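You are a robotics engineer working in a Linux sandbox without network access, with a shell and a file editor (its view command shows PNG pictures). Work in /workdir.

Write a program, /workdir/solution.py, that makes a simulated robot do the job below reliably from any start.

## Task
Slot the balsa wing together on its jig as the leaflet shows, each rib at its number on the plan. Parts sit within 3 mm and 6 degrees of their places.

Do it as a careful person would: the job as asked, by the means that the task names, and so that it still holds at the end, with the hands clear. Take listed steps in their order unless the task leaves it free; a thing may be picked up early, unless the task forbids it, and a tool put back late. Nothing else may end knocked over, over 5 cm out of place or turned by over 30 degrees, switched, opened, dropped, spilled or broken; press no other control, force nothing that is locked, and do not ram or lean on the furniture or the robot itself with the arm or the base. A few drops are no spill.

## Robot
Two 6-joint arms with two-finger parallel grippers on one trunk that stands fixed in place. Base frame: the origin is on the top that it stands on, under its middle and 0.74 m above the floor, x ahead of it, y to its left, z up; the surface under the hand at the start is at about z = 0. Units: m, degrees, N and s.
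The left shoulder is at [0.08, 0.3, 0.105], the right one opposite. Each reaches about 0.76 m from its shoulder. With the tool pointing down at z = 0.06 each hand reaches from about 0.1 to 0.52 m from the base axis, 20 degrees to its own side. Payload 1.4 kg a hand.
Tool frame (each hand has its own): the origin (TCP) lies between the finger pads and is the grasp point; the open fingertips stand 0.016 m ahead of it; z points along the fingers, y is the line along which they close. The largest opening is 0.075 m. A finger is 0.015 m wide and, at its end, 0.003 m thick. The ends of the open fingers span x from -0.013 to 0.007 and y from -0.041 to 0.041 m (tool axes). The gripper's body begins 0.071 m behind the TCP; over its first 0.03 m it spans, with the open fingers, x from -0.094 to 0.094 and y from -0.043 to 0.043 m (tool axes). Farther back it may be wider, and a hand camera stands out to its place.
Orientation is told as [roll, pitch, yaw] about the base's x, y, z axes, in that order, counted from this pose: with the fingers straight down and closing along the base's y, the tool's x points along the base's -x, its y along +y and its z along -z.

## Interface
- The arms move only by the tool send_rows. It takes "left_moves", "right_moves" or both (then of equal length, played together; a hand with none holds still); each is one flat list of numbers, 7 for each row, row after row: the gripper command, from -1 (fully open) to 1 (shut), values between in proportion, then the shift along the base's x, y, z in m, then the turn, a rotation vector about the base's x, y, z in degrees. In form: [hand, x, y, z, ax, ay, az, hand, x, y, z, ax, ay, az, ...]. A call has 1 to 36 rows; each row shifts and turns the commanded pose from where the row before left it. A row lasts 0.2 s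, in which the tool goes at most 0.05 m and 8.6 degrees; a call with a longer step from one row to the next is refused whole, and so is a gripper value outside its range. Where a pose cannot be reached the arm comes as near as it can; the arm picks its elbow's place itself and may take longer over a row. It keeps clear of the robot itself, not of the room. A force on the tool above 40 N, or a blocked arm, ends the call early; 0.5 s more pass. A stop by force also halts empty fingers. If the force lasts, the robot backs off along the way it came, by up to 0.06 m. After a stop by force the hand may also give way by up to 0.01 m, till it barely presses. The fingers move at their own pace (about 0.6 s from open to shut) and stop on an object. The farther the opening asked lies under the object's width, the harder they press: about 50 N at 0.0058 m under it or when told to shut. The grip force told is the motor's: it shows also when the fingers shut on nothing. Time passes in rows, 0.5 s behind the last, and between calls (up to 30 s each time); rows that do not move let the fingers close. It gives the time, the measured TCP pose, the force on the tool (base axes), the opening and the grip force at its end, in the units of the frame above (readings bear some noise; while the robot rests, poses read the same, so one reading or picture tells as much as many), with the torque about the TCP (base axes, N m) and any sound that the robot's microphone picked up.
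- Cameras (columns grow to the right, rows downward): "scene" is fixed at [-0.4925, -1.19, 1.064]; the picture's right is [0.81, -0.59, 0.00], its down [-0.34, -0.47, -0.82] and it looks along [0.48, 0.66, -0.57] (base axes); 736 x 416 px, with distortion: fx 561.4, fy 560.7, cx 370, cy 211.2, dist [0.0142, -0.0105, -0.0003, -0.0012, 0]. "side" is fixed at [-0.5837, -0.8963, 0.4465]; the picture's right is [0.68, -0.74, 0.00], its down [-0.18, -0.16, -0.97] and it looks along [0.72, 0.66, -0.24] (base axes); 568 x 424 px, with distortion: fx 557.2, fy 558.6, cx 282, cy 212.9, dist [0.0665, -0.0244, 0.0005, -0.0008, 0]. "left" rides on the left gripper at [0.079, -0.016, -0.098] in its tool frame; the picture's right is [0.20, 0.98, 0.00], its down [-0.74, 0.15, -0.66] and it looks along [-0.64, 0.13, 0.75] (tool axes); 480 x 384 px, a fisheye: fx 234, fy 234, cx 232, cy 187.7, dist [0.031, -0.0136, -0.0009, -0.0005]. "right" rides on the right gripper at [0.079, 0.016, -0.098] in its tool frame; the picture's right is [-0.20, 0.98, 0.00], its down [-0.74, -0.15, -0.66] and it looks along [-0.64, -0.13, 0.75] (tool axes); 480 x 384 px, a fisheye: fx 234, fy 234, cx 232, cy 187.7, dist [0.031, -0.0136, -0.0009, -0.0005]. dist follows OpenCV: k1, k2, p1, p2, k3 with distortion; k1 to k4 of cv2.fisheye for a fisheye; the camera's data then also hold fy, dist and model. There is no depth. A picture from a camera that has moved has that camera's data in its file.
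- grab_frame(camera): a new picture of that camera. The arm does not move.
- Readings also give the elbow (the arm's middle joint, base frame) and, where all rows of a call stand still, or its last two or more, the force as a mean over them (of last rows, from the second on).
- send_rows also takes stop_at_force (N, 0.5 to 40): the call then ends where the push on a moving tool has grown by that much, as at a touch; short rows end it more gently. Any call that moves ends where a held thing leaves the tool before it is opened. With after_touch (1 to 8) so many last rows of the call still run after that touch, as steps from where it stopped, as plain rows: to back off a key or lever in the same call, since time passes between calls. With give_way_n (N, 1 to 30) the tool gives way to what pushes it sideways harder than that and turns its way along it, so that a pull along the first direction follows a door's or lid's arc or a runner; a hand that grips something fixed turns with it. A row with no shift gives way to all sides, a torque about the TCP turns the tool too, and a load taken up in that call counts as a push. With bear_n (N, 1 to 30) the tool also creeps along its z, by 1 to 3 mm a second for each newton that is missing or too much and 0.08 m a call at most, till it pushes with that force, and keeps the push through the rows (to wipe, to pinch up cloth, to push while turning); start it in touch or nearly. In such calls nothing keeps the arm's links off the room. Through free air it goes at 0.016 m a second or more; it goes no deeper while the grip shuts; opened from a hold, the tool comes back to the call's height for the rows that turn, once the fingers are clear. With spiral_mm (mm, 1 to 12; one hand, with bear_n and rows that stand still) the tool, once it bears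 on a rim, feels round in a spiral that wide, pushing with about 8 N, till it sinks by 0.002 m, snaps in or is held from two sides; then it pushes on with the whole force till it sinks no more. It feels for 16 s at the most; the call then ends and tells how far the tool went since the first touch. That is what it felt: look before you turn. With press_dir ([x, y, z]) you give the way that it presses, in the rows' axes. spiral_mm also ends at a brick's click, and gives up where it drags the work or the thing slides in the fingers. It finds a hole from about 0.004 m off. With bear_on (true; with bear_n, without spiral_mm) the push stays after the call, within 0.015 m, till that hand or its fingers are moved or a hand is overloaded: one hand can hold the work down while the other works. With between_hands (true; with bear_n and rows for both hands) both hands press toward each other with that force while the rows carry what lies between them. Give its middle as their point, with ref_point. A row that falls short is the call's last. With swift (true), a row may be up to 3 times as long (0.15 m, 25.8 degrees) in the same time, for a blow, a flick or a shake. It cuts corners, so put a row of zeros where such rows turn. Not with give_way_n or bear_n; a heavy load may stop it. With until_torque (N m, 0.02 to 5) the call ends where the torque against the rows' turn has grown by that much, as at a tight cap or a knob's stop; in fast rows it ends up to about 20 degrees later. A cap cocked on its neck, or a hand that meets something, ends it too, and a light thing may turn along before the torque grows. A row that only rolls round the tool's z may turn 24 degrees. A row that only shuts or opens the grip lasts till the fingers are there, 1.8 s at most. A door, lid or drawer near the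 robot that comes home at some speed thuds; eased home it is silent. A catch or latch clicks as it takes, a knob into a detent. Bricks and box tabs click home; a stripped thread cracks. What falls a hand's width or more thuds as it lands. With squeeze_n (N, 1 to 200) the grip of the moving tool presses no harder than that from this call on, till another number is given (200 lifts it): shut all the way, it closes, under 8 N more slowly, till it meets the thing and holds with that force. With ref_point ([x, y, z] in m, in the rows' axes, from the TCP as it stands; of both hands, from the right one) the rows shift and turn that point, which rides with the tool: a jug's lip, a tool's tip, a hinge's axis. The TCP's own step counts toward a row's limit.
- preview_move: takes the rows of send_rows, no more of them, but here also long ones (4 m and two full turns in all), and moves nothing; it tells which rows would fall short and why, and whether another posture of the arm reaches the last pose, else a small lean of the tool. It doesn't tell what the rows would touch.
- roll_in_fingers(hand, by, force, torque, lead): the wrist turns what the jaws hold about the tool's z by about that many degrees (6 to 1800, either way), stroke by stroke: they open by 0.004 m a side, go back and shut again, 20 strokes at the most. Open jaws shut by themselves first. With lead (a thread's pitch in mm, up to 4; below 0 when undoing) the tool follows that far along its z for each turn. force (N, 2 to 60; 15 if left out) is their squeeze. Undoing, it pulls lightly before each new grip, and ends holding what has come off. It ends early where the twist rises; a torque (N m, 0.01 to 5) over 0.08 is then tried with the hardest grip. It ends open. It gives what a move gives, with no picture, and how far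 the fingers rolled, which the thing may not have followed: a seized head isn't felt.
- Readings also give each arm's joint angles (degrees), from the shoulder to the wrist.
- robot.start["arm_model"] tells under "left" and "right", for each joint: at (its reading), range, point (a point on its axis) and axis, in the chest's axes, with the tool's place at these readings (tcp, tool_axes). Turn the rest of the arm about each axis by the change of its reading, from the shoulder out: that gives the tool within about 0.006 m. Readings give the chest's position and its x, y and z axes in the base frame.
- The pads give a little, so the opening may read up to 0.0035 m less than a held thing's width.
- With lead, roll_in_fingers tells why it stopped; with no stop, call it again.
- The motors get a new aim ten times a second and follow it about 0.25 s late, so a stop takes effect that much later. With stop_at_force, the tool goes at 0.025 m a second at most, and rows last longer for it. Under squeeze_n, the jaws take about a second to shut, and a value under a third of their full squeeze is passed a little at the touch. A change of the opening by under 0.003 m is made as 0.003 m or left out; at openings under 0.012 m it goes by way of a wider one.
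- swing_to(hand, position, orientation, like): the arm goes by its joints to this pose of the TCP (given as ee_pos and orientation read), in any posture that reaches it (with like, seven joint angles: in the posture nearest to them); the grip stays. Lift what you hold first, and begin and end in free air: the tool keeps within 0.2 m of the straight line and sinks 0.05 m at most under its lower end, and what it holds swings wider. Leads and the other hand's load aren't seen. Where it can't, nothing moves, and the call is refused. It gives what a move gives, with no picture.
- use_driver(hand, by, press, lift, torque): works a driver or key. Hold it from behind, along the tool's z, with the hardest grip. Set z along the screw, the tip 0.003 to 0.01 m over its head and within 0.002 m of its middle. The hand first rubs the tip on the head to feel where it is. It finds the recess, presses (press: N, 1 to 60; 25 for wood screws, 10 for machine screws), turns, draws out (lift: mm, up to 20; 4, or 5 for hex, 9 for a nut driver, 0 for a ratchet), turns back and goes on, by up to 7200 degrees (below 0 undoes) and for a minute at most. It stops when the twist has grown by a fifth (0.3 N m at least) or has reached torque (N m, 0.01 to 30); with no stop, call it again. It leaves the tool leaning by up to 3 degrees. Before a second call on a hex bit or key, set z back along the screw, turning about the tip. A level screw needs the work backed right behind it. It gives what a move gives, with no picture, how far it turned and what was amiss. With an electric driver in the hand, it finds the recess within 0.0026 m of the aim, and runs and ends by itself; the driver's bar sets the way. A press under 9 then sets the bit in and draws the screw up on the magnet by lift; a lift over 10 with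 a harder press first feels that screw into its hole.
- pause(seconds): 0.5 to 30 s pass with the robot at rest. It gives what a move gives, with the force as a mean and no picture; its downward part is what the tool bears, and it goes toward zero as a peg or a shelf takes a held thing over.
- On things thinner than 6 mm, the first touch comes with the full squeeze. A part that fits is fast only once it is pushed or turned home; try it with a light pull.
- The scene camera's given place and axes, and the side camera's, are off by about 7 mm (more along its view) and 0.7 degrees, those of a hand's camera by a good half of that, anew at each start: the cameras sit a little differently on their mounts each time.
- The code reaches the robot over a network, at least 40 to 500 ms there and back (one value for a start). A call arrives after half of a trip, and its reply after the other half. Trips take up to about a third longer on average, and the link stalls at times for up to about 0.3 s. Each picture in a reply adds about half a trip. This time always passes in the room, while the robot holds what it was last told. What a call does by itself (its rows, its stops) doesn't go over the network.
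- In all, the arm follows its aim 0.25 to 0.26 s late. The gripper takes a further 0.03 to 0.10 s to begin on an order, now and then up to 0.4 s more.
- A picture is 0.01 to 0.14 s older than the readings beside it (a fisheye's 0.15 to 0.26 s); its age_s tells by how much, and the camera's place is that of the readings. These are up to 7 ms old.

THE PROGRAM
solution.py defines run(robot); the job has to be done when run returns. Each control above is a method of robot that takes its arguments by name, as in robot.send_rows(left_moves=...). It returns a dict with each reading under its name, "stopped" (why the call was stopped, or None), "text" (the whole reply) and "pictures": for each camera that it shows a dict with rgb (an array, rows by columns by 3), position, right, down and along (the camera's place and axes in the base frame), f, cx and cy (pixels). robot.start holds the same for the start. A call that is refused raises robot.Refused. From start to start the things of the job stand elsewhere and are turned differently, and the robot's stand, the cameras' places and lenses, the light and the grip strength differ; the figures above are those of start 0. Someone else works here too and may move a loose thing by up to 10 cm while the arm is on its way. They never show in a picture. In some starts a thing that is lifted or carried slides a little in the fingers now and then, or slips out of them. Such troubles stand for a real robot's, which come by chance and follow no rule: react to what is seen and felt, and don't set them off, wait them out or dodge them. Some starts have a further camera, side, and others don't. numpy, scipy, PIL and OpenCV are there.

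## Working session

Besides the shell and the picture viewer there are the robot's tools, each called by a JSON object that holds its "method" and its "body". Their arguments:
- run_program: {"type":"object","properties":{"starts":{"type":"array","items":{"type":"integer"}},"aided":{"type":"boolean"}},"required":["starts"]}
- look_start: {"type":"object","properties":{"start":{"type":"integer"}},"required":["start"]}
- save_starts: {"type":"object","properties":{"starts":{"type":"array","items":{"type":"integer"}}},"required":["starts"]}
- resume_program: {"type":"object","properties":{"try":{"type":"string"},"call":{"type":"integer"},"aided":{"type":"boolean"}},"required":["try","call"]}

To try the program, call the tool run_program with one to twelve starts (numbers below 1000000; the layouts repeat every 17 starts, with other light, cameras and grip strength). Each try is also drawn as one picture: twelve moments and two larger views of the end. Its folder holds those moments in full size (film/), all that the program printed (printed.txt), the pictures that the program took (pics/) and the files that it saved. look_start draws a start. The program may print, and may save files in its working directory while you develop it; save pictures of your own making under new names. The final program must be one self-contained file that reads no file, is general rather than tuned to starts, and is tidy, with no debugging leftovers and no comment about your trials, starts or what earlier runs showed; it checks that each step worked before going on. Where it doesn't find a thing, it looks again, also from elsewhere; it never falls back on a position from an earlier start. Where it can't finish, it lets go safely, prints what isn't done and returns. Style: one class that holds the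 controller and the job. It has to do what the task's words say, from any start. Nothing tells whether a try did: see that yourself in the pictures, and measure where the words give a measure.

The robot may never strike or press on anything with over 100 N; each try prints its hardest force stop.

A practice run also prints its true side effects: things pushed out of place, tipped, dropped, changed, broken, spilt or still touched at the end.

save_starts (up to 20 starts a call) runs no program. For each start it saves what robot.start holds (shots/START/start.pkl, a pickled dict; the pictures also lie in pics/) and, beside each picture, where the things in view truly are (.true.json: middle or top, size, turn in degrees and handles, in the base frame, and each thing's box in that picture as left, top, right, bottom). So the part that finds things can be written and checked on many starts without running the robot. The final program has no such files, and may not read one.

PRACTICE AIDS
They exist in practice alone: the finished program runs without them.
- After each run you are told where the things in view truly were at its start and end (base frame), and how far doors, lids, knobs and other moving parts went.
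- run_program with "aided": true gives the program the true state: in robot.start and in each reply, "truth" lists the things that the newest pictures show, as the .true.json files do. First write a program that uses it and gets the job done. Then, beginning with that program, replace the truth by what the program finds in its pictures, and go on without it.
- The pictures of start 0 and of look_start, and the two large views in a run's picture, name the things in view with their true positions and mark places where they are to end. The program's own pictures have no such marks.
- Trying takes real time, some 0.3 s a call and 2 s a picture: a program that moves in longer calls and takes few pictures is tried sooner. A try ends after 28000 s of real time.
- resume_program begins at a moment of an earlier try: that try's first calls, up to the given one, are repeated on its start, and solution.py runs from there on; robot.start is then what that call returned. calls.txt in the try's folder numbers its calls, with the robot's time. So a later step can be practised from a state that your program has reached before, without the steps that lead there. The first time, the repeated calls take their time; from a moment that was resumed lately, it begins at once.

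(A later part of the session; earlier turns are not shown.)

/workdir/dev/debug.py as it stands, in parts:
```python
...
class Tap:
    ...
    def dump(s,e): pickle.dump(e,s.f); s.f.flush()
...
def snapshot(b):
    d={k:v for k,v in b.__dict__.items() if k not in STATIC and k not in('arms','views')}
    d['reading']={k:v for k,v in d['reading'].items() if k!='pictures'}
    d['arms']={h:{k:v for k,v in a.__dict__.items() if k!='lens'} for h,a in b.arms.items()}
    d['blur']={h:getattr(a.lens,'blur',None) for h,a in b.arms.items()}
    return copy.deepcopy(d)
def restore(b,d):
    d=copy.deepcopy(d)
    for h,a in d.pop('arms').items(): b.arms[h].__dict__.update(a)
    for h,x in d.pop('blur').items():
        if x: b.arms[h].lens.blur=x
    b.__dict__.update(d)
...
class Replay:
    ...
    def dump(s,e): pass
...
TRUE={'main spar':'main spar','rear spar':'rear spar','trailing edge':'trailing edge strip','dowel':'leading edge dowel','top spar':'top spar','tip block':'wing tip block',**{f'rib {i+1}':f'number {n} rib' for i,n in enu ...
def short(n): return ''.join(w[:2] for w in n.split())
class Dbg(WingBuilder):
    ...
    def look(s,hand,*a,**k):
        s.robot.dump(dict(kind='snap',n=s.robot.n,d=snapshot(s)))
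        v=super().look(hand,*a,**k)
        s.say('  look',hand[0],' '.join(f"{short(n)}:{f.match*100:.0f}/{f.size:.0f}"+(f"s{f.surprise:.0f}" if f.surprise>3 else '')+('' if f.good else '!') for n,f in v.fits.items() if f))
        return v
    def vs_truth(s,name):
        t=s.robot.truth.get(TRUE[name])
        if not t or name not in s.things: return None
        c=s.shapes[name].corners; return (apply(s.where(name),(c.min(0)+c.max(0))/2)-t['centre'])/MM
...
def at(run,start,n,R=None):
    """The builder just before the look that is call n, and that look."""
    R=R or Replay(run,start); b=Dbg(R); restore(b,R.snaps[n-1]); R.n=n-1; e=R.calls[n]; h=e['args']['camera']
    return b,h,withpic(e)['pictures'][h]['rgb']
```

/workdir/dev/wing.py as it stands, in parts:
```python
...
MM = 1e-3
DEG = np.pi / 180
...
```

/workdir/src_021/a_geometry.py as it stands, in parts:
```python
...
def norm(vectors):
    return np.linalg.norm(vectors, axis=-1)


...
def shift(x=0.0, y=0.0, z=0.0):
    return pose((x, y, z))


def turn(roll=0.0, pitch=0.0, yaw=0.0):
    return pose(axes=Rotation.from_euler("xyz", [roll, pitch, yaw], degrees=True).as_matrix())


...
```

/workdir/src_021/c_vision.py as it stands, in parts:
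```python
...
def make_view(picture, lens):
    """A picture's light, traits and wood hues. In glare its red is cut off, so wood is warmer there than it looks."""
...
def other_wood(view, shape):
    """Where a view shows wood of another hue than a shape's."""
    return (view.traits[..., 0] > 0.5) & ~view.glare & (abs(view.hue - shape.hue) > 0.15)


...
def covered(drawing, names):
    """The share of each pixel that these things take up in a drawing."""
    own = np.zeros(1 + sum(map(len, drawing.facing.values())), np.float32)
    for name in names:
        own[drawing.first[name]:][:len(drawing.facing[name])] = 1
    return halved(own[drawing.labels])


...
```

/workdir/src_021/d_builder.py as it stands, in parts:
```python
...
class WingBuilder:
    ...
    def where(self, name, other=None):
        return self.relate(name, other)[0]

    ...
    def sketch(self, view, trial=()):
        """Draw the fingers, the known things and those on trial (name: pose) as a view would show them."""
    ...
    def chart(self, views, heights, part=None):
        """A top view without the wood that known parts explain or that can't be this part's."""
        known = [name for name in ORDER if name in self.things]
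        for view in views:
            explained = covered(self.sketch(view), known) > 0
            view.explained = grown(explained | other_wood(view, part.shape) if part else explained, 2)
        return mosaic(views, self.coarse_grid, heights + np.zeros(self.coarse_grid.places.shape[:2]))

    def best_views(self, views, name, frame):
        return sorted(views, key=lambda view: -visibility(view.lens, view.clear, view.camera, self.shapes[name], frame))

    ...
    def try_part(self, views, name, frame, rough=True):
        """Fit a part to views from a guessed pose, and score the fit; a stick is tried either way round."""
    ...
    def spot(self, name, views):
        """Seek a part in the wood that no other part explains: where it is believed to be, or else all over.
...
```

View /workdir/v/m.png

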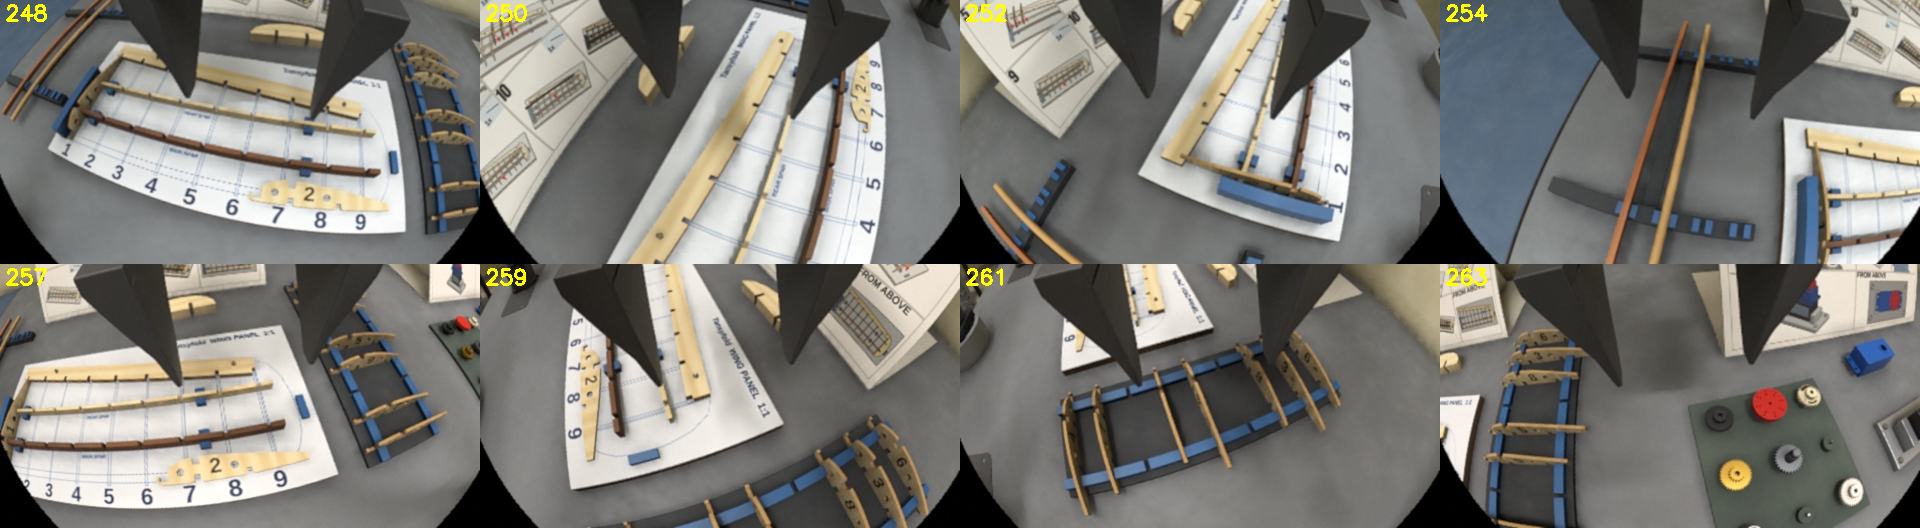

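```bash
cd /workdir && cat > tools/t30.py <<'P'
import sys,re,io; sys.path[:0]=['/workdir/dev','/workdir/tools']
from debug import *
R=Replay(21,'142'); N=[n for n in range(242,264) if R.calls[n]['kind']=='grab_frame']; views=[]
for n in N:
    b,h,rgb=at(0,0,n,R); b.out=io.StringIO(); views.append(b.look(h)); views[-1].rgb=rgb; views[-1].n=n
b.out=None; name='rib 2'; p=b.parts[name]; print(p.shape.hue)
F=shift(.244,-.03,.0135)@turn(yaw=-103)@turn(roll=-90)@shift(*-p.shape.middle)
for a in (-90,90):
  for yaw in (-90,-103):
    F=shift(.244,-.03,.0135)@turn(yaw=yaw)@turn(roll=a)@shift(*-p.shape.middle); print(a,yaw,F[:3,3])
    b.try_part(views,name,F,False); t=b.try_part(views,name,F)
    if t: G=t[0].frame
ims=[]
for v in b.best_views(views,name,F)[:4]:
    d=b.sketch(v,{name:F}); m=(covered(d,[name])>.7)&v.clear; print(v.n,np.percentile(v.hue[m],[10,50,90]),v.glare[m].mean(),other_wood(v,p.shape)[m].mean())
    b.chart([v],0.,p); o=v.rgb[:v.lens.rows].copy(); o[v.explained]//=3; ims.append(o[::-1,::-1])
cv2.imwrite('v/m.png',np.hstack(ims)[...,::-1])
P
python tools/t30.py
```

```text
0.39354942849430546
-90 -90 [0.23 0.   0.01]
[263]    cand rib 2 32.3 [229.  -5.  14.] -90 0.37 273 6 4920Traceback (most recent call last):
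  File "/workdir/tools/t30.py", line 11, in <module>
    b.try_part(views,name,F,False); t=b.try_part(views,name,F)
                                      ~~~~~~~~~~^^^^^^^^^^^^^^
  File "/workdir/dev/wing.py", line 1255, in try_part
    frame = fit_wood(views[:4], part.shape, frame, covariance)
  File "/workdir/dev/wing.py", line 720, in fit_wood
    maps = [cv2.GaussianBlur(np.where(view.clear & ~view.explained, 2 * view.traits[..., 0] - 1, -0.2), (0, 0), 1.5)
                                                    ^^^^^^^^^^^^^^
AttributeError: 'types.SimpleNamespace' object has no attribute 'explained'
```

View /workdir/v/m.png

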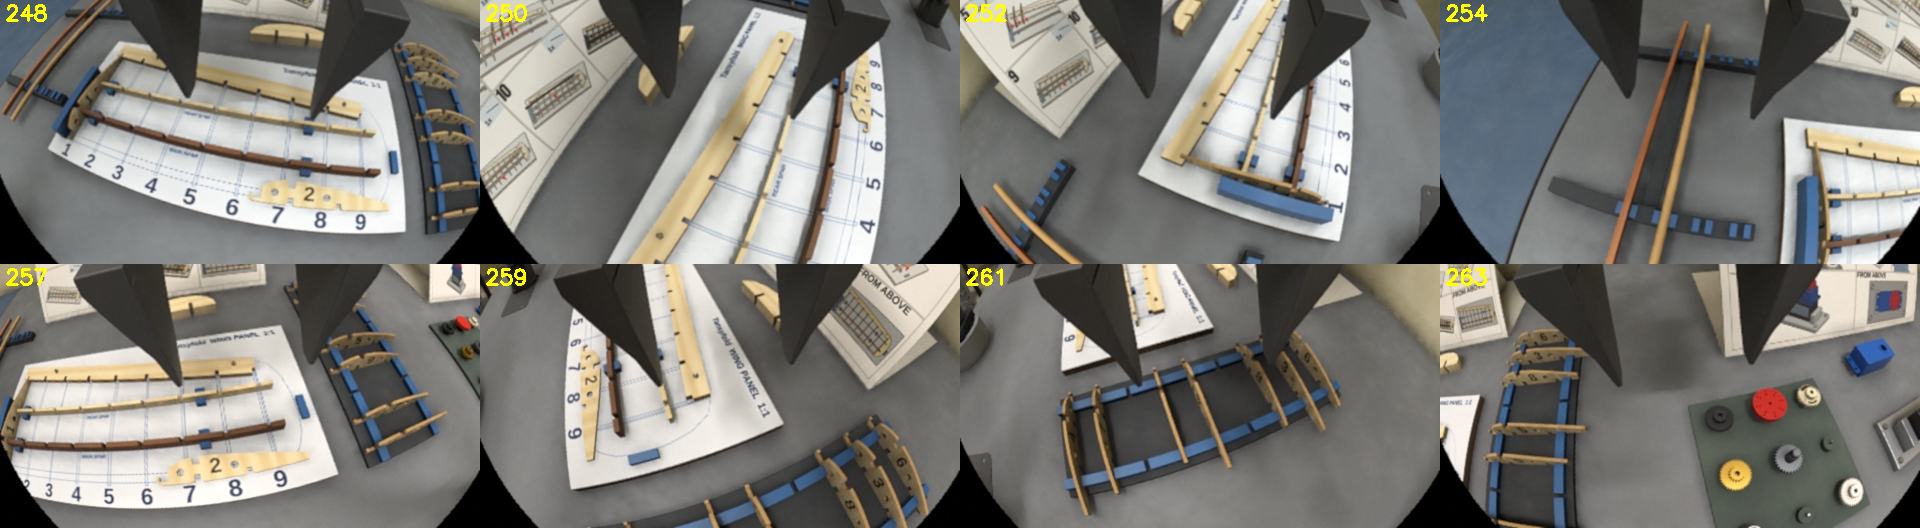

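```bash
cd /workdir && sed -i "s/^F=shift(.244.*/b.chart(views,0.,p)/" tools/t30.py && python tools/t30.py
```

```text
0.39354942849430546
-90 -90 [0.23 0.   0.01]
[263]    cand rib 2 32.3 [229.  -5.  14.] -90 0.37 273 6 4920
[263]    cand rib 2 -4.1 [230. -19.   8.] -89 0.13 33 1 413
-90 -103 [0.24 0.   0.01]
[263]    cand rib 2 32.3 [229.  -5.  14.] -90 0.37 273 5 4909
[263]    cand rib 2 -6.8 [229. -20.   8.] -91 0.13 41 10 506
90 -90 [0.26 0.   0.01]
[263]    cand rib 2 -163.8 [253.  -6.  13.] -93 0.13 217 686 4756
[263]    cand rib 2 -25.5 [252. -23.   9.] -91 0.06 55 76 683
90 -103 [ 0.26 -0.    0.01]
[263]    cand rib 2 -152.7 [257.  -7.  14.] -101 0.17 270 650 4880
[263]    cand rib 2 -241.6 [258.   6.  13.] -102 0.09 215 1038 4777
257 [0.3  0.31 0.36] 0.39627870150435474 0.0
248 [0.28 0.3  0.45] 0.09351565946184384 0.0
259 [0.3  0.31 0.36] 0.0 0.0
250 [0.29 0.3  0.57] 0.0 0.0
```

```bash
cd /workdir && cat > tools/t31.py <<'P'
import glob,re,sys
rows=[]
for f in sorted(sum((glob.glob(f'runs/{int(r):03d}_*/dbg.txt') for r in sys.argv[1:]),[])):
    best={}
    for l in open(f):
        m=re.match(r'\[(\d+)\] +cand (?!slide)(.+?) (-?[\d.]+) \[(.*)\] (-?\d+) ([\d.]+) (\d+) ([\d.]+) (\d+)',l)
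        if m:
            k=int(m[1]),m[2]; best.setdefault(k,[]).append((float(m[3]),float(m[6]),int(m[7]),m[4],m[8],m[9]))
    for k,v in best.items(): rows.append((max(v),f[5:-8],k))
for r in sorted(rows)[:32]: print(r)
print(len(rows))
P
python tools/t31.py 16 18 19 20 21
```

```text
((-24.1, 0.13, 45, ' 621. -296.  -11.', '93', '983'), '021_start146', (45, 'tip block'))
((-22.9, 0.2, 303, '195.  88.   9.', '44', '3528'), '018_start107', (84, 'rear spar'))
((-22.7, 0.16, 56, ' 625. -303.  -11.', '87', '977'), '019_start129', (45, 'tip block'))
((-20.5, 0.2, 400, '390. 229.   7.', '11', '4393'), '018_start107', (178, 'main spar'))
((-12.8, 0.22, 367, '385. 231.  10.', '14', '3663'), '018_start107', (160, 'main spar'))
((-12.2, 0.22, 166, '476. -26.  -2.', '37', '4414'), '016_start35', (66, 'tip block'))
((-11.3, 0.27, 188, '468. -42.   0.', '77', '4404'), '021_start140', (45, 'tip block'))
((-4.1, 0.24, 162, ' 460. -165.  -10.', '12', '4310'), '019_start124', (62, 'tip block'))
((-3.9, 0.21, 73, ' 310. -265.    2.', '4', '1109'), '021_start146', (558, 'rib 9'))
((-3.1, 0.25, 168, '481. -40.  -3.', '16', '4644'), '020_start137', (156, 'tip block'))
((-2.2, 0.25, 148, '480. -23.  -4.', '10', '3300'), '016_start35', (47, 'tip block'))
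((-1.3, 0.24, 117, ' 403. -300.   12.', '2', '2404'), '019_start124', (346, 'rib 1'))
((-0.2, 0.0, 0, '156. 477.   6.', '1', '1'), '018_start107', (125, 'main spar'))
((-0.2, 0.0, 0, '160. 512.   2.', '1', '1'), '019_start124', (82, 'rear spar'))
((-0.2, 0.0, 0, '163. 510.   1.', '1', '1'), '021_start141', (82, 'rear spar'))
((-0.2, 0.0, 0, '291.  87. -13.', '1', '1'), '019_start121', (266, 'rear spar'))
((0.5, 0.27, 41, ' 583. -302.   -1.', '1', '908'), '016_start44', (45, 'tip block'))
((0.5, 0.27, 41, ' 587. -303.   -1.', '1', '957'), '018_start112', (45, 'tip block'))
((0.7, 0.27, 86, '471. -32.  -3.', '7', '1645'), '018_start103', (45, 'tip block'))
((1.2, 0.33, 49, '601. -68.   9.', '15', '235'), '021_start142', (263, 'rib 2'))
((1.7, 0.59, 78, ' 583. -304.    1.', '125', '1721'), '019_start129', (62, 'tip block'))
((2.4, 0.26, 365, '385. 231.   9.', '5', '3875'), '018_start107', (196, 'main spar'))
((3.9, 0.28, 180, ' 457. -169.   -7.', '12', '4597'), '019_start124', (45, 'tip block'))
((4.2, 0.37, 56, '601. -68.   9.', '14', '218'), '021_start142', (265, 'rib 2'))
((4.3, 0.26, 411, '385. 229.   8.', '1', '4394'), '018_start107', (142, 'main spar'))
((5.0, 0.31, 82, '502. -33. -24.', '1', '1568'), '019_start120', (45, 'tip block'))
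((5.2, 0.6, 124, '269.  46.  15.', '191', '1558'), '016_start41', (958, 'top spar'))
((5.6, 0.29, 181, ' 460. -171.   -6.', '6', '4718'), '021_start141', (45, 'tip block'))
((5.6, 0.33, 78, '505. -39. -23.', '2', '1452'), '021_start154', (45, 'tip block'))
((6.5, 0.63, 79, ' 579. -298.    1.', '117', '1719'), '021_start146', (62, 'tip block'))
((7.0, 0.56, 162, '443.  -9.  -0.', '214', '5167'), '018_start118', (47, 'tip block'))
((7.7, 0.31, 161, ' 467. -168.   -2.', '12', '4509'), '018_start107', (45, 'tip block'))
301
```

```bash
cd /workdir && cat > tools/t32.py <<'P'
# collects the all-over searches of logged runs as test cases
import sys,re,io; sys.path[:0]=['/workdir/dev','/workdir/tools']
from debug import *
os.makedirs('/tmp/cases',exist_ok=True)
for d in sys.argv[1:]:
    run,st=os.path.basename(d).split('_start'); R=Replay(int(run),st); groups={}
    for l in open(d+'/dbg.txt'):
        m=re.match(r'\[(\d+)\] +cand (?!slide)(.+?) (-?[\d.]+) \[',l)
        if m: groups[int(m[1]),m[2]]=groups.get((int(m[1]),m[2]),0)+1
    G=[n for n,e in R.calls.items() if e['kind']=='grab_frame' and n-1 in R.snaps]; first=min(groups)[0]; b=Dbg(R); b.out=io.StringIO(); seen=set()
    for (n,name),c in groups.items():
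        wide=lambda k:R.snaps[k-1]['arms'][R.calls[k]['args']['camera']]['gap']>.07
        N=[k for k in G if n-20<=k<=n and wide(k)]
        if name not in seen and n<first+8: N=[k for k in G if k<=first and wide(k)]
        elif len(N)<8 or (n-2,name) in groups or (n-3,name) in groups or n<first+8: seen.add(name); continue
        else: N=N[-8:]
        seen.add(name); V=[]
        for k in N:
            restore(b,R.snaps[k-1]); R.n=k-1; v=b.look(R.calls[k]['args']['camera']); V.append((R.calls[k]['file'],v.hand,v.gap,v.camera))
        restore(b,R.snaps[min(k for k in R.snaps if k>=n)]) if n<=first else (restore(b,R.snaps[n-1]))
        if name in b.things: del b.things[name]
        b.last_seen=dict(R.snaps[n-1].get('last_seen',{}))
        T=R.truth.get(TRUE[name])
        if T: pickle.dump(dict(start=R.start,snap=snapshot(b),V=V,name=name,T=T),open(f'/tmp/cases/{run}_{st}_{n}_{short(name)}.pkl','wb'))
P
cat > tools/t33.py <<'P'
# runs the search on the collected cases
import sys,re,io; sys.path[:0]=['/workdir/dev','/workdir/tools']
from debug import *
def load(f):
    c=pickle.load(open(f,'rb')); R=Record(start=c['start'],Refused=ValueError,n=0,truth={TRUE[c['name']]:c['T']}); b=Dbg(R); restore(b,c['snap']); views=[]
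    for file,h,gap,cam in c['V']:
        v=make_view(dict(rgb=cv2.imread(file)[...,::-1]),b.arms[h].lens); v.hand,v.gap,v.camera,v.file=h,gap,cam,file; b.sketch(v); views.append(v)
    return b,views,c['name'],c['T']
if __name__=='__main__':
  for f in sys.argv[1:]:
    b,views,name,T=load(f); b.out=io.StringIO(); t=time.process_time(); ok=b.spot(name,views)
    L=sorted((l.split(name)[1] for l in b.out.getvalue().splitlines() if 'slide' not in l),key=lambda l:-float(l.split()[0]))
    s=''
    if ok:
        F=b.where(name); e=b.vs_truth(name)-(b.where('jig')[:3,3]-[.271,-.0105+.1*(b.where('jig')[1,3]>.04),0])/MM
        s=f"err {e.round()} tilt {np.arccos(F[2,2])/DEG:.0f}/{T['tilt']} yaw {(np.arctan2(-F[1,1],-F[0,1])/DEG if b.parts[name].along else np.arctan2(-F[0,0],F[1,0])/DEG):.0f}/{T['yaw']:.0f}"
    print(os.path.basename(f)[:-4],'ok  ' if ok and norm(e)<12 else 'BAD ' if ok else 'none',s,'|',' '.join(L[0].split()) if L else '',round(time.process_time()-t),'s',flush=True)
P
D=$(ls -d runs/016_* runs/018_* runs/019_* runs/020_* runs/021_*); (python tools/t32.py $(echo "$D" | awk 'NR%2') & python tools/t32.py $(echo "$D" | awk 'NR%2==0'); wait) 2>&1 | tail -5; ls /tmp/cases | wc -l
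cat > tools/cases.sh <<'P'
#!/bin/bash
cd /workdir; out=$1; shift; F=$(ls ${@:-/tmp/cases/*}); (python tools/t33.py $(echo "$F" | awk 'NR%2') & python tools/t33.py $(echo "$F" | awk 'NR%2==0'); wait) 2>&1 | sort > $out; awk '{c[$2]++} END{for(k in c) print k,c[k]}' $out
P
chmod +x tools/cases.sh
```

```text
162
```

```bash
cd /workdir && time tools/cases.sh /tmp/c0.txt; grep -v " ok " /tmp/c0.txt | cut -c1-130
```

```text
Still running in the background as job /tmp/bash_jobs.1000/05951a8ea2ce (pid 9893).
```

```bash
cd /workdir && ls && cat /tmp/bash_jobs.1000/05951a8ea2ce/rc 2>/dev/null; wc -l /tmp/c0.txt; grep -v " ok " /tmp/c0.txt | head -50; cat tools/cases.sh; cat tools/t33.py
```

```text
dev
final.py
final_017.py
mk
mkfinal
pics
runs
shots
solution.py
src
src_014
src_016
src_017
src_021
start0
tools
v
0 /tmp/c0.txt
#!/bin/bash
cd /workdir; out=$1; shift; F=$(ls ${@:-/tmp/cases/*}); (python tools/t33.py $(echo "$F" | awk 'NR%2') & python tools/t33.py $(echo "$F" | awk 'NR%2==0'); wait) 2>&1 | sort > $out; awk '{c[$2]++} END{for(k in c) print k,c[k]}' $out
# runs the search on the collected cases
import sys,re,io; sys.path[:0]=['/workdir/dev','/workdir/tools']
from debug import *
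def load(f):
    c=pickle.load(open(f,'rb')); R=Record(start=c['start'],Refused=ValueError,n=0,truth={TRUE[c['name']]:c['T']}); b=Dbg(R); restore(b,c['snap']); views=[]
    for file,h,gap,cam in c['V']:
        v=make_view(dict(rgb=cv2.imread(file)[...,::-1]),b.arms[h].lens); v.hand,v.gap,v.camera,v.file=h,gap,cam,file; b.sketch(v); views.append(v)
    return b,views,c['name'],c['T']
if __name__=='__main__':
  for f in sys.argv[1:]:
    b,views,name,T=load(f); b.out=io.StringIO(); t=time.process_time(); ok=b.spot(name,views)
    L=sorted((l.split(name)[1] for l in b.out.getvalue().splitlines() if 'slide' not in l),key=lambda l:-float(l.split()[0]))
    s=''
    if ok:
        F=b.where(name); e=b.vs_truth(name)-(b.where('jig')[:3,3]-[.271,-.0105+.1*(b.where('jig')[1,3]>.04),0])/MM
        s=f"err {e.round()} tilt {np.arccos(F[2,2])/DEG:.0f}/{T['tilt']} yaw {(np.arctan2(-F[1,1],-F[0,1])/DEG if b.parts[name].along else np.arctan2(-F[0,0],F[1,0])/DEG):.0f}/{T['yaw']:.0f}"
    print(os.path.basename(f)[:-4],'ok  ' if ok and norm(e)<12 else 'BAD ' if ok else 'none',s,'|',' '.join(L[0].split()) if L else '',round(time.process_time()-t),'s',flush=True)
```

```bash
cd /workdir && cat src/c_vision.py
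```

```text
# ------------------------------------------------------------------ vision

GAMMA = 2.2
LINEAR = (255 * ((np.arange(256) + 8) / 255) ** GAMMA).astype(np.float32)
OPPONENT = np.array([[1 / 3, 1 / 3, 1 / 3], [1.6, 0, -1.6], [1.2, -2.4, 1.2]], np.float32)


def camera_pose(picture):
    return pose_from_axes(picture["position"], [picture["right"], picture["down"], picture["along"]])


def make_lens(picture):
    """A hand camera's fisheye; the rows that show only the gripper's body are left out."""
    angles = np.linspace(0, np.pi, 2000)
    lens = Record(focal=np.array([picture["f"], picture.get("fy", picture["f"])], float), angles=angles,
                  centre=np.array([picture["cx"], picture["cy"]], float), columns=picture["rgb"].shape[1],
                  radii=angles * np.polyval([*picture["dist"][3::-1], 1], np.minimum(angles, 1.25) ** 2))
    lens.rows = int(lens.centre[1] + 0.33 * lens.focal[1])
    fine = np.stack(np.meshgrid(np.arange(2 * lens.columns), np.arange(2 * lens.rows)), -1) / 2 - 0.25
    lens.fine_rays = rays(lens, fine).reshape(-1, 3).T.astype(np.float32).copy()
    lens.inside = np.pad((norm(fine[::2, ::2] - lens.centre) < 1.03 * lens.focal[0])[2:-2, 2:-2], 2)
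    return lens


def project(lens, points):
    aside = np.hypot(points[..., 0], points[..., 1]) + 1e-12
    radius = np.interp(np.arctan2(aside, points[..., 2]), lens.angles, lens.radii)
    return points[..., :2] * (radius / aside)[..., None] * lens.focal + lens.centre


def rays(lens, pixels):
    flat = (pixels - lens.centre) / lens.focal
    angle = np.interp(norm(flat), lens.radii, lens.angles)[..., None]
    return np.concatenate([unit(flat) * np.sin(angle), np.cos(angle)], -1)


def density(light):
    return np.log(light + 0.05) / GAMMA


def lookup(image, pixels, scale=1):
    cells = ((pixels + 0.5) * scale).astype(int)
    return image[cells[..., 1].clip(0, image.shape[0] - 1), cells[..., 0].clip(0, image.shape[1] - 1)]


def resample(image, pixels):
    grid = pixels.astype(np.float32).reshape(len(pixels), -1, 2)
    values = cv2.remap(image, grid, None, cv2.INTER_CUBIC, borderMode=cv2.BORDER_REPLICATE)
    return values.reshape(pixels.shape[:-1] + image.shape[2:])


def halved(image):
    return cv2.resize(image, None, fx=0.5, fy=0.5, interpolation=cv2.INTER_AREA)


def grown(mask, reach):
    return cv2.dilate(mask.astype(np.uint8), np.ones((2 * reach + 1,) * 2, np.uint8)) > 0


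def traits(warmth, dimness):
    """How wooden, how blue and how white a colour is."""
    wood, blue = ((warmth - 0.1) / 0.2).clip(0, 1), ((-warmth - 0.15) / 0.3).clip(0, 1)
    return np.stack([wood, blue, ((0.6 - dimness) / 0.25).clip(0, 1) * (1 - wood - blue)], -1).astype(np.float32)


def blur_of(grey):
    """The blur of the strongest edges (pixels), told from how much a further blur flattens them."""
    sharp, soft = (np.hypot(*np.gradient(image)) for image in (grey, cv2.GaussianBlur(grey, (0, 0), 1.5)))
    strong = (soft > np.percentile(soft, 98)) & (soft > 0.97 * cv2.dilate(soft, None))
    return np.sqrt(np.clip(1.5 ** 2 / (np.percentile(sharp[strong] / soft[strong], 35) ** 2 - 1) - 0.5, 0.4, 4))


def make_view(picture, lens):
    """A picture's light, traits and wood hues. In glare its red is cut off, so wood is warmer there than it looks."""
    light = cv2.GaussianBlur(LINEAR[picture["rgb"][:lens.rows]], (0, 0), 0.5)
    tones, glare = density(cv2.GaussianBlur(light, (0, 0), 0.5) + 1), light[..., 0] > LINEAR[247]
    warmth, brightness = tones[..., 0] - tones[..., 2] - 0.05, tones.mean(2)
    for width in (0.25, 0.12, 0.08):
        grey = lens.inside & (abs(warmth) < width)
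        warmth -= np.median(warmth[grey])
    kinds = traits(warmth + glare * warmth.clip(0), np.percentile(brightness[grey], 97) - brightness)
    redness = tones[..., 0] - tones[..., 1]
    red, warm = (cv2.GaussianBlur(tone * kinds[..., 0] * ~glare, (0, 0), 3)
                 for tone in (redness - np.median(redness[grey]), warmth))
    return Record(lens=lens, light=light, blur=blur_of(light[..., 1]), traits=kinds, glare=glare, hue=red / warm.clip(1e-6))


def other_wood(view, shape):
    """Where a view shows wood of another hue than a shape's."""
    return (view.traits[..., 0] > 0.5) & ~view.glare & (abs(view.hue - shape.hue) > 0.15)


def draw(view, placed, up):
    """Draw shapes (name: (shape, pose in the camera)) as the camera would see them, at twice its resolution."""
    lens = view.lens
    width, height = 2 * lens.columns, 2 * lens.rows
    drawing = Record(placed=placed, first={}, facing={})
    pieces, owners, planes, colours = [], [], [np.zeros((1, 3))], [np.array([COLOURS["mat"]])]
    for name, (shape, frame) in placed.items():
        normals = shape.normals @ frame[:3, :3].T
        depths = (normals * apply(frame, shape.centres)).sum(1)
        facing, first = depths < -1e-6, sum(map(len, planes))
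        ends = 2 * project(lens, apply(frame, shape.pieces)) + 0.5
        for faces in shape.piece_faces.T:
            pieces.append(ends[facing[faces]])
            owners.append(faces[facing[faces]] + first)
        planes.append(normals / np.minimum(depths, -1e-6)[:, None])
        colours.append(shape.colours * (0.57 + 0.43 * normals @ up)[:, None])
        drawing.first[name], drawing.facing[name] = first, facing
    pieces, owners, planes, colours = map(np.concatenate, (pieces, owners, planes, colours))

    spans = np.ceil(np.sort(pieces[:, :, 1], 1)).clip(0, height).astype(int)
    piece, index = spread(spans[:, 1] - spans[:, 0])
    row, a, b = spans[piece, 0] + index, pieces[piece, 0].T, pieces[piece, 1].T
    column = np.ceil(a[0] + (row - a[1]) * (b[0] - a[0]) / (b[1] - a[1])).clip(0, width).astype(int)
    crossings = np.sort((owners[piece] * height + row) * (width + 1) + column)
    counts = crossings[1::2] - crossings[::2]
    face, row, column = np.unravel_index(crossings[::2], (len(planes), height, width + 1))
    cells = np.arange(counts.sum()) + np.repeat(row * width + column - np.cumsum(counts) + counts, counts)
    nearness = sum(np.repeat(plane[face], counts) * ray[cells]
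                   for plane, ray in zip(planes.astype(np.float32).T, lens.fine_rays))
    nearest, labels = np.zeros(width * height, np.float32), np.zeros(width * height, np.int32)
    np.maximum.at(nearest, cells, nearness)
    front = nearness >= nearest[cells]
    labels[cells[front]] = np.repeat(face.astype(np.int32), counts)[front]

    drawing.labels, drawing.nearness = labels.reshape(height, width), nearest.reshape(height, width)
    fine = np.take(LINEAR[(colours * 200).astype(int)], drawing.labels, 0)
    drawing.light = cv2.GaussianBlur(halved(fine), (0, 0), view.blur)
    return drawing


def covered(drawing, names):
    """The share of each pixel that these things take up in a drawing."""
    own = np.zeros(1 + sum(map(len, drawing.facing.values())), np.float32)
    for name in names:
        own[drawing.first[name]:][:len(drawing.facing[name])] = 1
    return halved(own[drawing.labels])


def chosen(marks, which):
    return {key: values[which] for key, values in marks.items()}


def joined(placed_marks):
    """The marks of several things, each given with its pose, as those of one body."""
    sets = [dict(marks, point=apply(frame, marks["point"]), along=marks["along"] @ frame[:3, :3].T,
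                 stretch=marks["stretch"] * 32 + index) for index, (marks, frame) in enumerate(placed_marks)]
    return {key: np.concatenate([marks[key] for marks in sets]) for key in sets[0]}


def in_picture(lens, marks, frame):
    """Where marks show, with their run along the edge and their normal across it."""
    pixels = project(lens, apply(frame, marks["point"]))
    runs = 100 * (project(lens, apply(frame, marks["point"] + marks["along"] / 100)) - pixels)
    return pixels, runs, unit(runs[:, ::-1] * [1, -1])


def profiles(image, pixels, runs, normals, reach):
    beside = runs[:, None, None] * np.array([-0.3, 0, 0.3])[:, None, None]
    across = normals[:, None, None] * np.arange(-reach, reach + 1)[:, None]
    return resample(image, pixels[:, None, None] + beside + across).mean(1).clip(0)


def edge_marks(view, drawing, name, clear):
    """A thing's edge samples that show in the drawing, with the step of colour to be expected at each."""
    shape, frame = drawing.placed[name]
    facing = drawing.facing[name][shape.sample_faces]
    edged = facing.any(1) & (shape.sharp | ~facing.all(1) | shape.samples["printed"])
    marks = chosen(shape.samples, edged)
    pixels, runs, normals = in_picture(view.lens, marks, frame)
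    sides = pixels + np.multiply.outer([-1, 1], normals * np.where(marks["printed"], 6, 0.45)[:, None])
    faces = lookup(drawing.labels, sides, 2) - drawing.first[name]
    own = (faces >= 0) & (faces < len(shape.normals))
    hidden = lookup(drawing.nearness, sides, 2) * (norm(apply(frame, marks["point"])) - 0.8 * MM) > 1
    shows = own.any(0) & ~hidden.all(0) & ~(hidden & ~own).any(0) & (faces[0] != faces[1])
    shows = np.where(marks["printed"], (faces == 1).all(0), shows) & lookup(clear, pixels) & (norm(runs) > 0.8)
    if shows.sum() < 8:
        return None
    marks = chosen(dict(marks, outward=own[0] * 1.0 - own[1]), shows)
    light = profiles(drawing.light, pixels[shows], runs[shows], normals[shows], 2)
    step = light[:, 3] - light[:, 1]
    marks["jump"] = (density(light[:, 4]) - density(light[:, 0])) @ OPPONENT.T
    marks["hue"] = unit(0.35 * step @ OPPONENT.T @ OPPONENT + step)
    tint = step - step.mean(1, keepdims=True)
    marks["tint"] = tint / (norm(tint)[:, None] + 0.5)
    marks["size"] = norm(runs[shows]).clip(0, 4) / 4
    slope = np.log(((light[:, 2:] - light[:, :-2]) * marks["hue"][:, None]).sum(2).clip(0.01)).T
    bend = 2 * slope[1] - slope[0] - slope[2]
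    marks["bias"] = np.where(marks["printed"], 0, 0.5 * (slope[2] - slope[0]) / bend.clip(0.02))
    distinct = marks["printed"] | ((norm(marks["jump"]) > 0.17) & (abs(marks["bias"]) < 0.7) & (bend > 0.1))
    return chosen(marks, distinct) if distinct.sum() >= 8 else None


def edge_candidates(view, marks, frame, reach):
    """Likely edges across each mark: offsets (pixels), qualities, and how a step of the pose moves the mark."""
    pixels, runs, normals = in_picture(view.lens, marks, frame)
    points = apply(frame, marks["point"])
    gains = np.stack([((project(view.lens, points + 1e-5 * axis) - pixels) * normals).sum(1) / 1e-5
                      for axis in frame[:3, :3].T], 1)
    light = profiles(view.light, pixels, runs, normals, reach + 2)
    strength = np.maximum(*(((light[:, 2:] - light[:, :-2]) * marks[key][:, None]).sum(2) for key in ("hue", "tint")))
    tones = density(light) @ OPPONENT.T
    seen, wanted = tones[:, 4:] - tones[:, :-4], marks["jump"][:, None]
    shade = 0.5 * np.minimum(abs(seen[..., 1]), abs(wanted[..., 1]))
    seen[..., 0] += (wanted - seen)[..., 0].clip(-shade, shade)
    quality = (2 * (seen * wanted).sum(2) / ((seen ** 2).sum(2) + (wanted ** 2).sum(2) + 0.004)).clip(0) ** 2
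    line = marks["printed"]
    if line.any():
        aside = normals[line] * (gains[line] * marks["across"][line]).sum(1)[:, None]
        red = density(view.light[..., 0]) + 2
        pair = np.array([profiles(red, pixels[line] + side * aside, runs[line], normals[line], reach + 3)
                         for side in (-1, 1)])
        ridge = (pair[..., 4:] + pair[..., :-4]) / 2 - pair[..., 2:-2]
        plain = (abs(pair[..., 4:] - pair[..., :-4]).sum(0) < 0.25) & (ridge.sum(0) < 0.65)
        strength[line] = 100 * ridge.sum(0) + 5
        quality[line] = ((ridge / 0.04).clip(0, 1).mean(0) ** 1.5 * plain)[:, 1:-1]
    strength = np.log(strength.clip(0.01))
    before, here, after = strength[:, :-2], strength[:, 1:-1], strength[:, 2:]
    steps = np.arange(-reach, reach + 1)
    offsets = steps + 0.5 * (after - before) / (2 * here - after - before).clip(0.02) - marks["bias"][:, None]
    quality *= (here > before) & (here >= after) & (quality > 0.15)
    quality *= lookup(view.lens.inside, pixels[:, None] + normals[:, None] * steps[:, None])
    best = np.argsort(-quality, 1)[:, :2 + (reach > 4) + (reach > 12)]
    return (np.take_along_axis(offsets, best, 1), np.take_along_axis(quality, best, 1),
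            np.hstack([gains, np.cross(marks["point"], gains)]))


def rough_fit(view, marks, frame, root):
    """The best of many fits begun all over the belief, as a step in units of its spread."""
    random, step = np.random.default_rng(0), np.zeros(6)
    marks = chosen(marks, random.permutation(len(marks["size"]))[:500])
    scatter = np.percentile(norm(edge_candidates(view, marks, frame, 1)[2] @ root), 97)
    for _ in range(3 if scatter > 0.5 else 0):
        reach = int(min(3 * scatter + 3, 40))
        offsets, quality, gains = edge_candidates(view, marks, nudged(frame, root @ step), reach)
        gains = (gains @ root).astype(np.float32)
        offsets = (offsets.T + gains @ step).astype(np.float32)
        quality = (quality.T * marks["size"]).astype(np.float32)
        squares = (gains[:, :, None] * gains[:, None]).reshape(-1, 36)
        tries = np.vstack([step, 1.2 * random.normal(size=(63, 6))])
        for width in np.geomspace(max(0.6 * scatter, 1), 0.6, 9, dtype=np.float32):
            misses = (offsets - (tries.astype(np.float32) @ gains.T)[:, None]) / width
            weights = quality * np.exp(-np.minimum(misses ** 2 / 2, 30))
            scores = weights.max(1).sum(1) - (tries ** 2).sum(1) / 2
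            weights /= (weights.sum(1, keepdims=True) + 0.3) * width ** 2
            tries = np.linalg.solve((weights.sum(1) @ squares).reshape(-1, 6, 6) + np.eye(6),
                                    ((weights * offsets).sum(1) @ gains)[..., None])[..., 0]
        step, earlier = tries[scores.argmax()], step
        if abs(gains @ (step - earlier)).mean() < 0.7:
            break
    return step


def fit_edges(view, marks, frame, covariance):
    """Fit a thing's pose in the camera to the picture's edges, beginning with a belief about it.

    Blur and shade let an outline look swollen or shrunk; that much of it is not taken for a change of distance.
    """
    root = np.linalg.cholesky(covariance + 1e-13 * np.eye(6))
    step = rough_fit(view, marks, frame, root)
    stretch = np.unique(marks["stretch"], return_inverse=True)[1]
    each = np.arange(len(stretch))
    for _ in range(2):
        offsets, quality, gains = edge_candidates(view, marks, nudged(frame, root @ step), 2)
        shared = 0.12 ** 2 + (0.05 * MM * norm(gains[:, :3])) ** 2
        offsets = offsets + (gains @ root @ step)[:, None]
        for _ in range(4):
            hits = quality / (1 + ((offsets - (gains @ root @ step)[:, None]) / 0.7) ** 2) ** 2
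            hit, offset = hits.max(1) * marks["size"], offsets[each, hits.argmax(1)]
            weights = hit / (0.25 ** 2 + np.bincount(stretch, hit)[stretch] * shared)
            swell = weights * marks["outward"] / np.sqrt(weights @ marks["outward"] ** 2 + 1 / 0.3 ** 2)
            firmness = gains.T @ (gains * weights[:, None]) - np.outer(swell @ gains, swell @ gains)
            pull = gains.T @ (weights * offset - swell * (swell @ offset))
            step = np.linalg.solve(root.T @ firmness @ root + np.eye(6), root.T @ pull)
    solid = ~marks["printed"]
    size = marks["size"][solid].sum()
    return Record(frame=nudged(frame, root @ step), firmness=firmness, pull=pull, surprise=norm(step),
                  size=size, match=hit[solid].sum() / (size + 1e-9))


def slide_scores(view, marks, frame, slides):
    """How well a stick's ends and notches agree with the picture after each of these slides along its length."""
    scores = np.zeros(len(slides))
    crosswise = marks and chosen(marks, abs(unit(marks["along"])[:, 1]) < 0.9)
    bare = view.clear & ~grown(view.traits[..., 0] > 0.5, 2)
    for index, slide in enumerate(slides if marks and len(crosswise["size"]) else ()):
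        slid = frame @ shift(y=slide)
        offsets, quality, _ = edge_candidates(view, crosswise, slid, 1)
        scores[index] = ((quality / (1 + offsets ** 2)).max(1) @ crosswise["size"]
                         - lookup(bare, project(view.lens, apply(slid, marks["point"]))) @ marks["size"] / 2)
    return scores


def bare_spots(view, drawing, name):
    """For each pixel at which a part is drawn: whether the picture shows no wood there, or mostly the wrong wood."""
    drawn = (covered(drawing, [name]) > 0.7) & (drawing.light[..., 0] > 2 * drawing.light[..., 2]) & view.clear
    wrong = other_wood(view, drawing.placed[name][0])[drawn].sum() > 0.6 * drawn.sum()
    return ~grown((view.traits[..., 0] > 0.5) | (view.light.max(2) < 2), 1)[drawn] | wrong


def fit_wood(views, shape, frame, covariance):
    """Shift and turn a shape till it lies, in all views, within wood that nothing else explains."""
    random, step, scatter = np.random.default_rng(0), np.zeros(6), np.eye(6)
    points, root = random.permutation(shape.samples["point"])[:200], np.linalg.cholesky(covariance)
    maps = [cv2.GaussianBlur(np.where(view.clear & ~view.explained, 2 * view.traits[..., 0] - 1, -0.2), (0, 0), 1.5)
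            for view in views]
    for _ in range(14):
        tries = random.multivariate_normal(step, scatter, 200)
        steps = (tries @ root.T)[:, None]
        clouds = apply(frame, points + steps[..., :3] + np.cross(steps[..., 3:], points))
        scores = sum(lookup(wood, project(view.lens, apply(inverse(view.camera), clouds))).mean(1)
                     for wood, view in zip(maps, views))
        best = tries[np.argsort(0.01 * norm(tries) ** 2 - scores)[:30]]
        step, scatter = best.mean(0), (best - step).T @ (best - step) / len(best)
    return nudged(frame, root @ step)


def visibility(lens, clear, camera, shape, frame):
    """How well a camera sees a shape: all of it, from near by and from its side."""
    frame = inverse(camera) @ frame
    points = apply(frame, shape.samples["point"][::5])
    side = abs(unit(apply(frame, shape.middle)) @ frame[:3, np.ptp(shape.corners, axis=0)[:2].argmin()])
    return lookup(clear, project(lens, points)).mean() ** 3 * (0.4 + min(side, 0.55)) / norm(points).mean()


# --------------------------------------------------------------- top views

def make_grid(x, y, cell):
    places = np.stack(np.meshgrid(np.arange(*x, cell), np.arange(*y, cell)), -1)
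    return Record(places=places, origin=places[0, 0], cell=cell)


def from_above(placed, grid):
    """The height and the colour of the topmost face over each cell."""
    faces = [(apply(frame, loop), colour) for shape, frame in placed
             for loop, colour, rise in zip(shape.loops, shape.colours, shape.normals @ frame[2, :3]) if rise > 0.3]
    chart = np.full(grid.places.shape[:2] + (4,), (0, *COLOURS["mat"]), np.float32)
    for loop, colour in sorted(faces, key=lambda face: face[0][:, 2].max()):
        corners = np.round((loop[:, :2] - grid.origin) / grid.cell * 16).astype(np.int32)
        cv2.fillPoly(chart, [corners], (loop[:, 2].max(), *colour), shift=4)
    return chart[..., 0].copy(), chart[..., 1:]


def mosaic(views, grid, heights):
    """The traits that the views show at these heights over the grid, and where any was seen that isn't known wood."""
    points = np.dstack([grid.places, heights])
    total, weight = np.zeros(heights.shape + (3,), np.float32), np.zeros(heights.shape, np.float32)
    for view in views:
        seen = apply(inverse(view.camera), points)
        pixels = project(view.lens, seen)
        steep = (view.camera[2, 3] - heights) / norm(seen)
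        trust = lookup(view.clear & ~view.explained, pixels) * (steep > 0.4) * steep ** 4
        total += lookup(view.traits, pixels) * trust[..., None]
        weight += trust
    return total / (weight[..., None] + 1e-9), (weight > 0).astype(np.float32)


def likely_places(placed, chart, known, grid, channels, count):
    """The level poses at which these shapes explain a mosaic better than chance does, best first."""
    half = int(max(norm(apply(frame, shape.corners)[:, :2]).max() for shape, frame in placed) / grid.cell) + 8
    span = (-(half + 1 / 3) * grid.cell, (half + 0.5) * grid.cell)
    heights, colours = from_above(placed, make_grid(span, span, grid.cell / 3))
    model = cv2.GaussianBlur(traits(np.log(colours[..., 0] / colours[..., 2]), -np.log(colours).mean(2)), (0, 0), 2)
    model, near = (1.5 * model[1::3, 1::3, channels]).clip(0, 1), grown(heights > 0, 12)[1::3, 1::3, None]
    kernels = np.dstack([2 * (model - 0.15), (0.15 ** 2 - model ** 2).sum(2)]) * near
    layers = cv2.split(np.dstack([chart[..., channels] * known[..., None], known]))
    found = []
    for yaw in np.arange(0, 360, 2 if half * grid.cell > 0.15 else 5):
        turned = cv2.warpAffine(kernels, cv2.getRotationMatrix2D((half, half), -yaw, 1), kernels.shape[:2])
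        scores = sum(cv2.filter2D(layer, -1, kernel, borderType=cv2.BORDER_CONSTANT)
                     for layer, kernel in zip(layers, cv2.split(turned)))
        for _ in range(3):
            cell = np.unravel_index(scores.argmax(), scores.shape)
            found.append((scores[cell], shift(*grid.places[cell]) @ turn(yaw=yaw)))
            scores[norm(grid.places - grid.places[cell]) < 0.03] = 0
    best = []
    for score, frame in sorted(found, key=lambda item: -item[0]):
        steps = [own_step(frame, other) for other in best]
        if score > 0 and len(best) < count and all(norm(s[:3]) > 0.03 or norm(s[3:]) > 30 * DEG for s in steps):
            best.append(frame)
    return best
```

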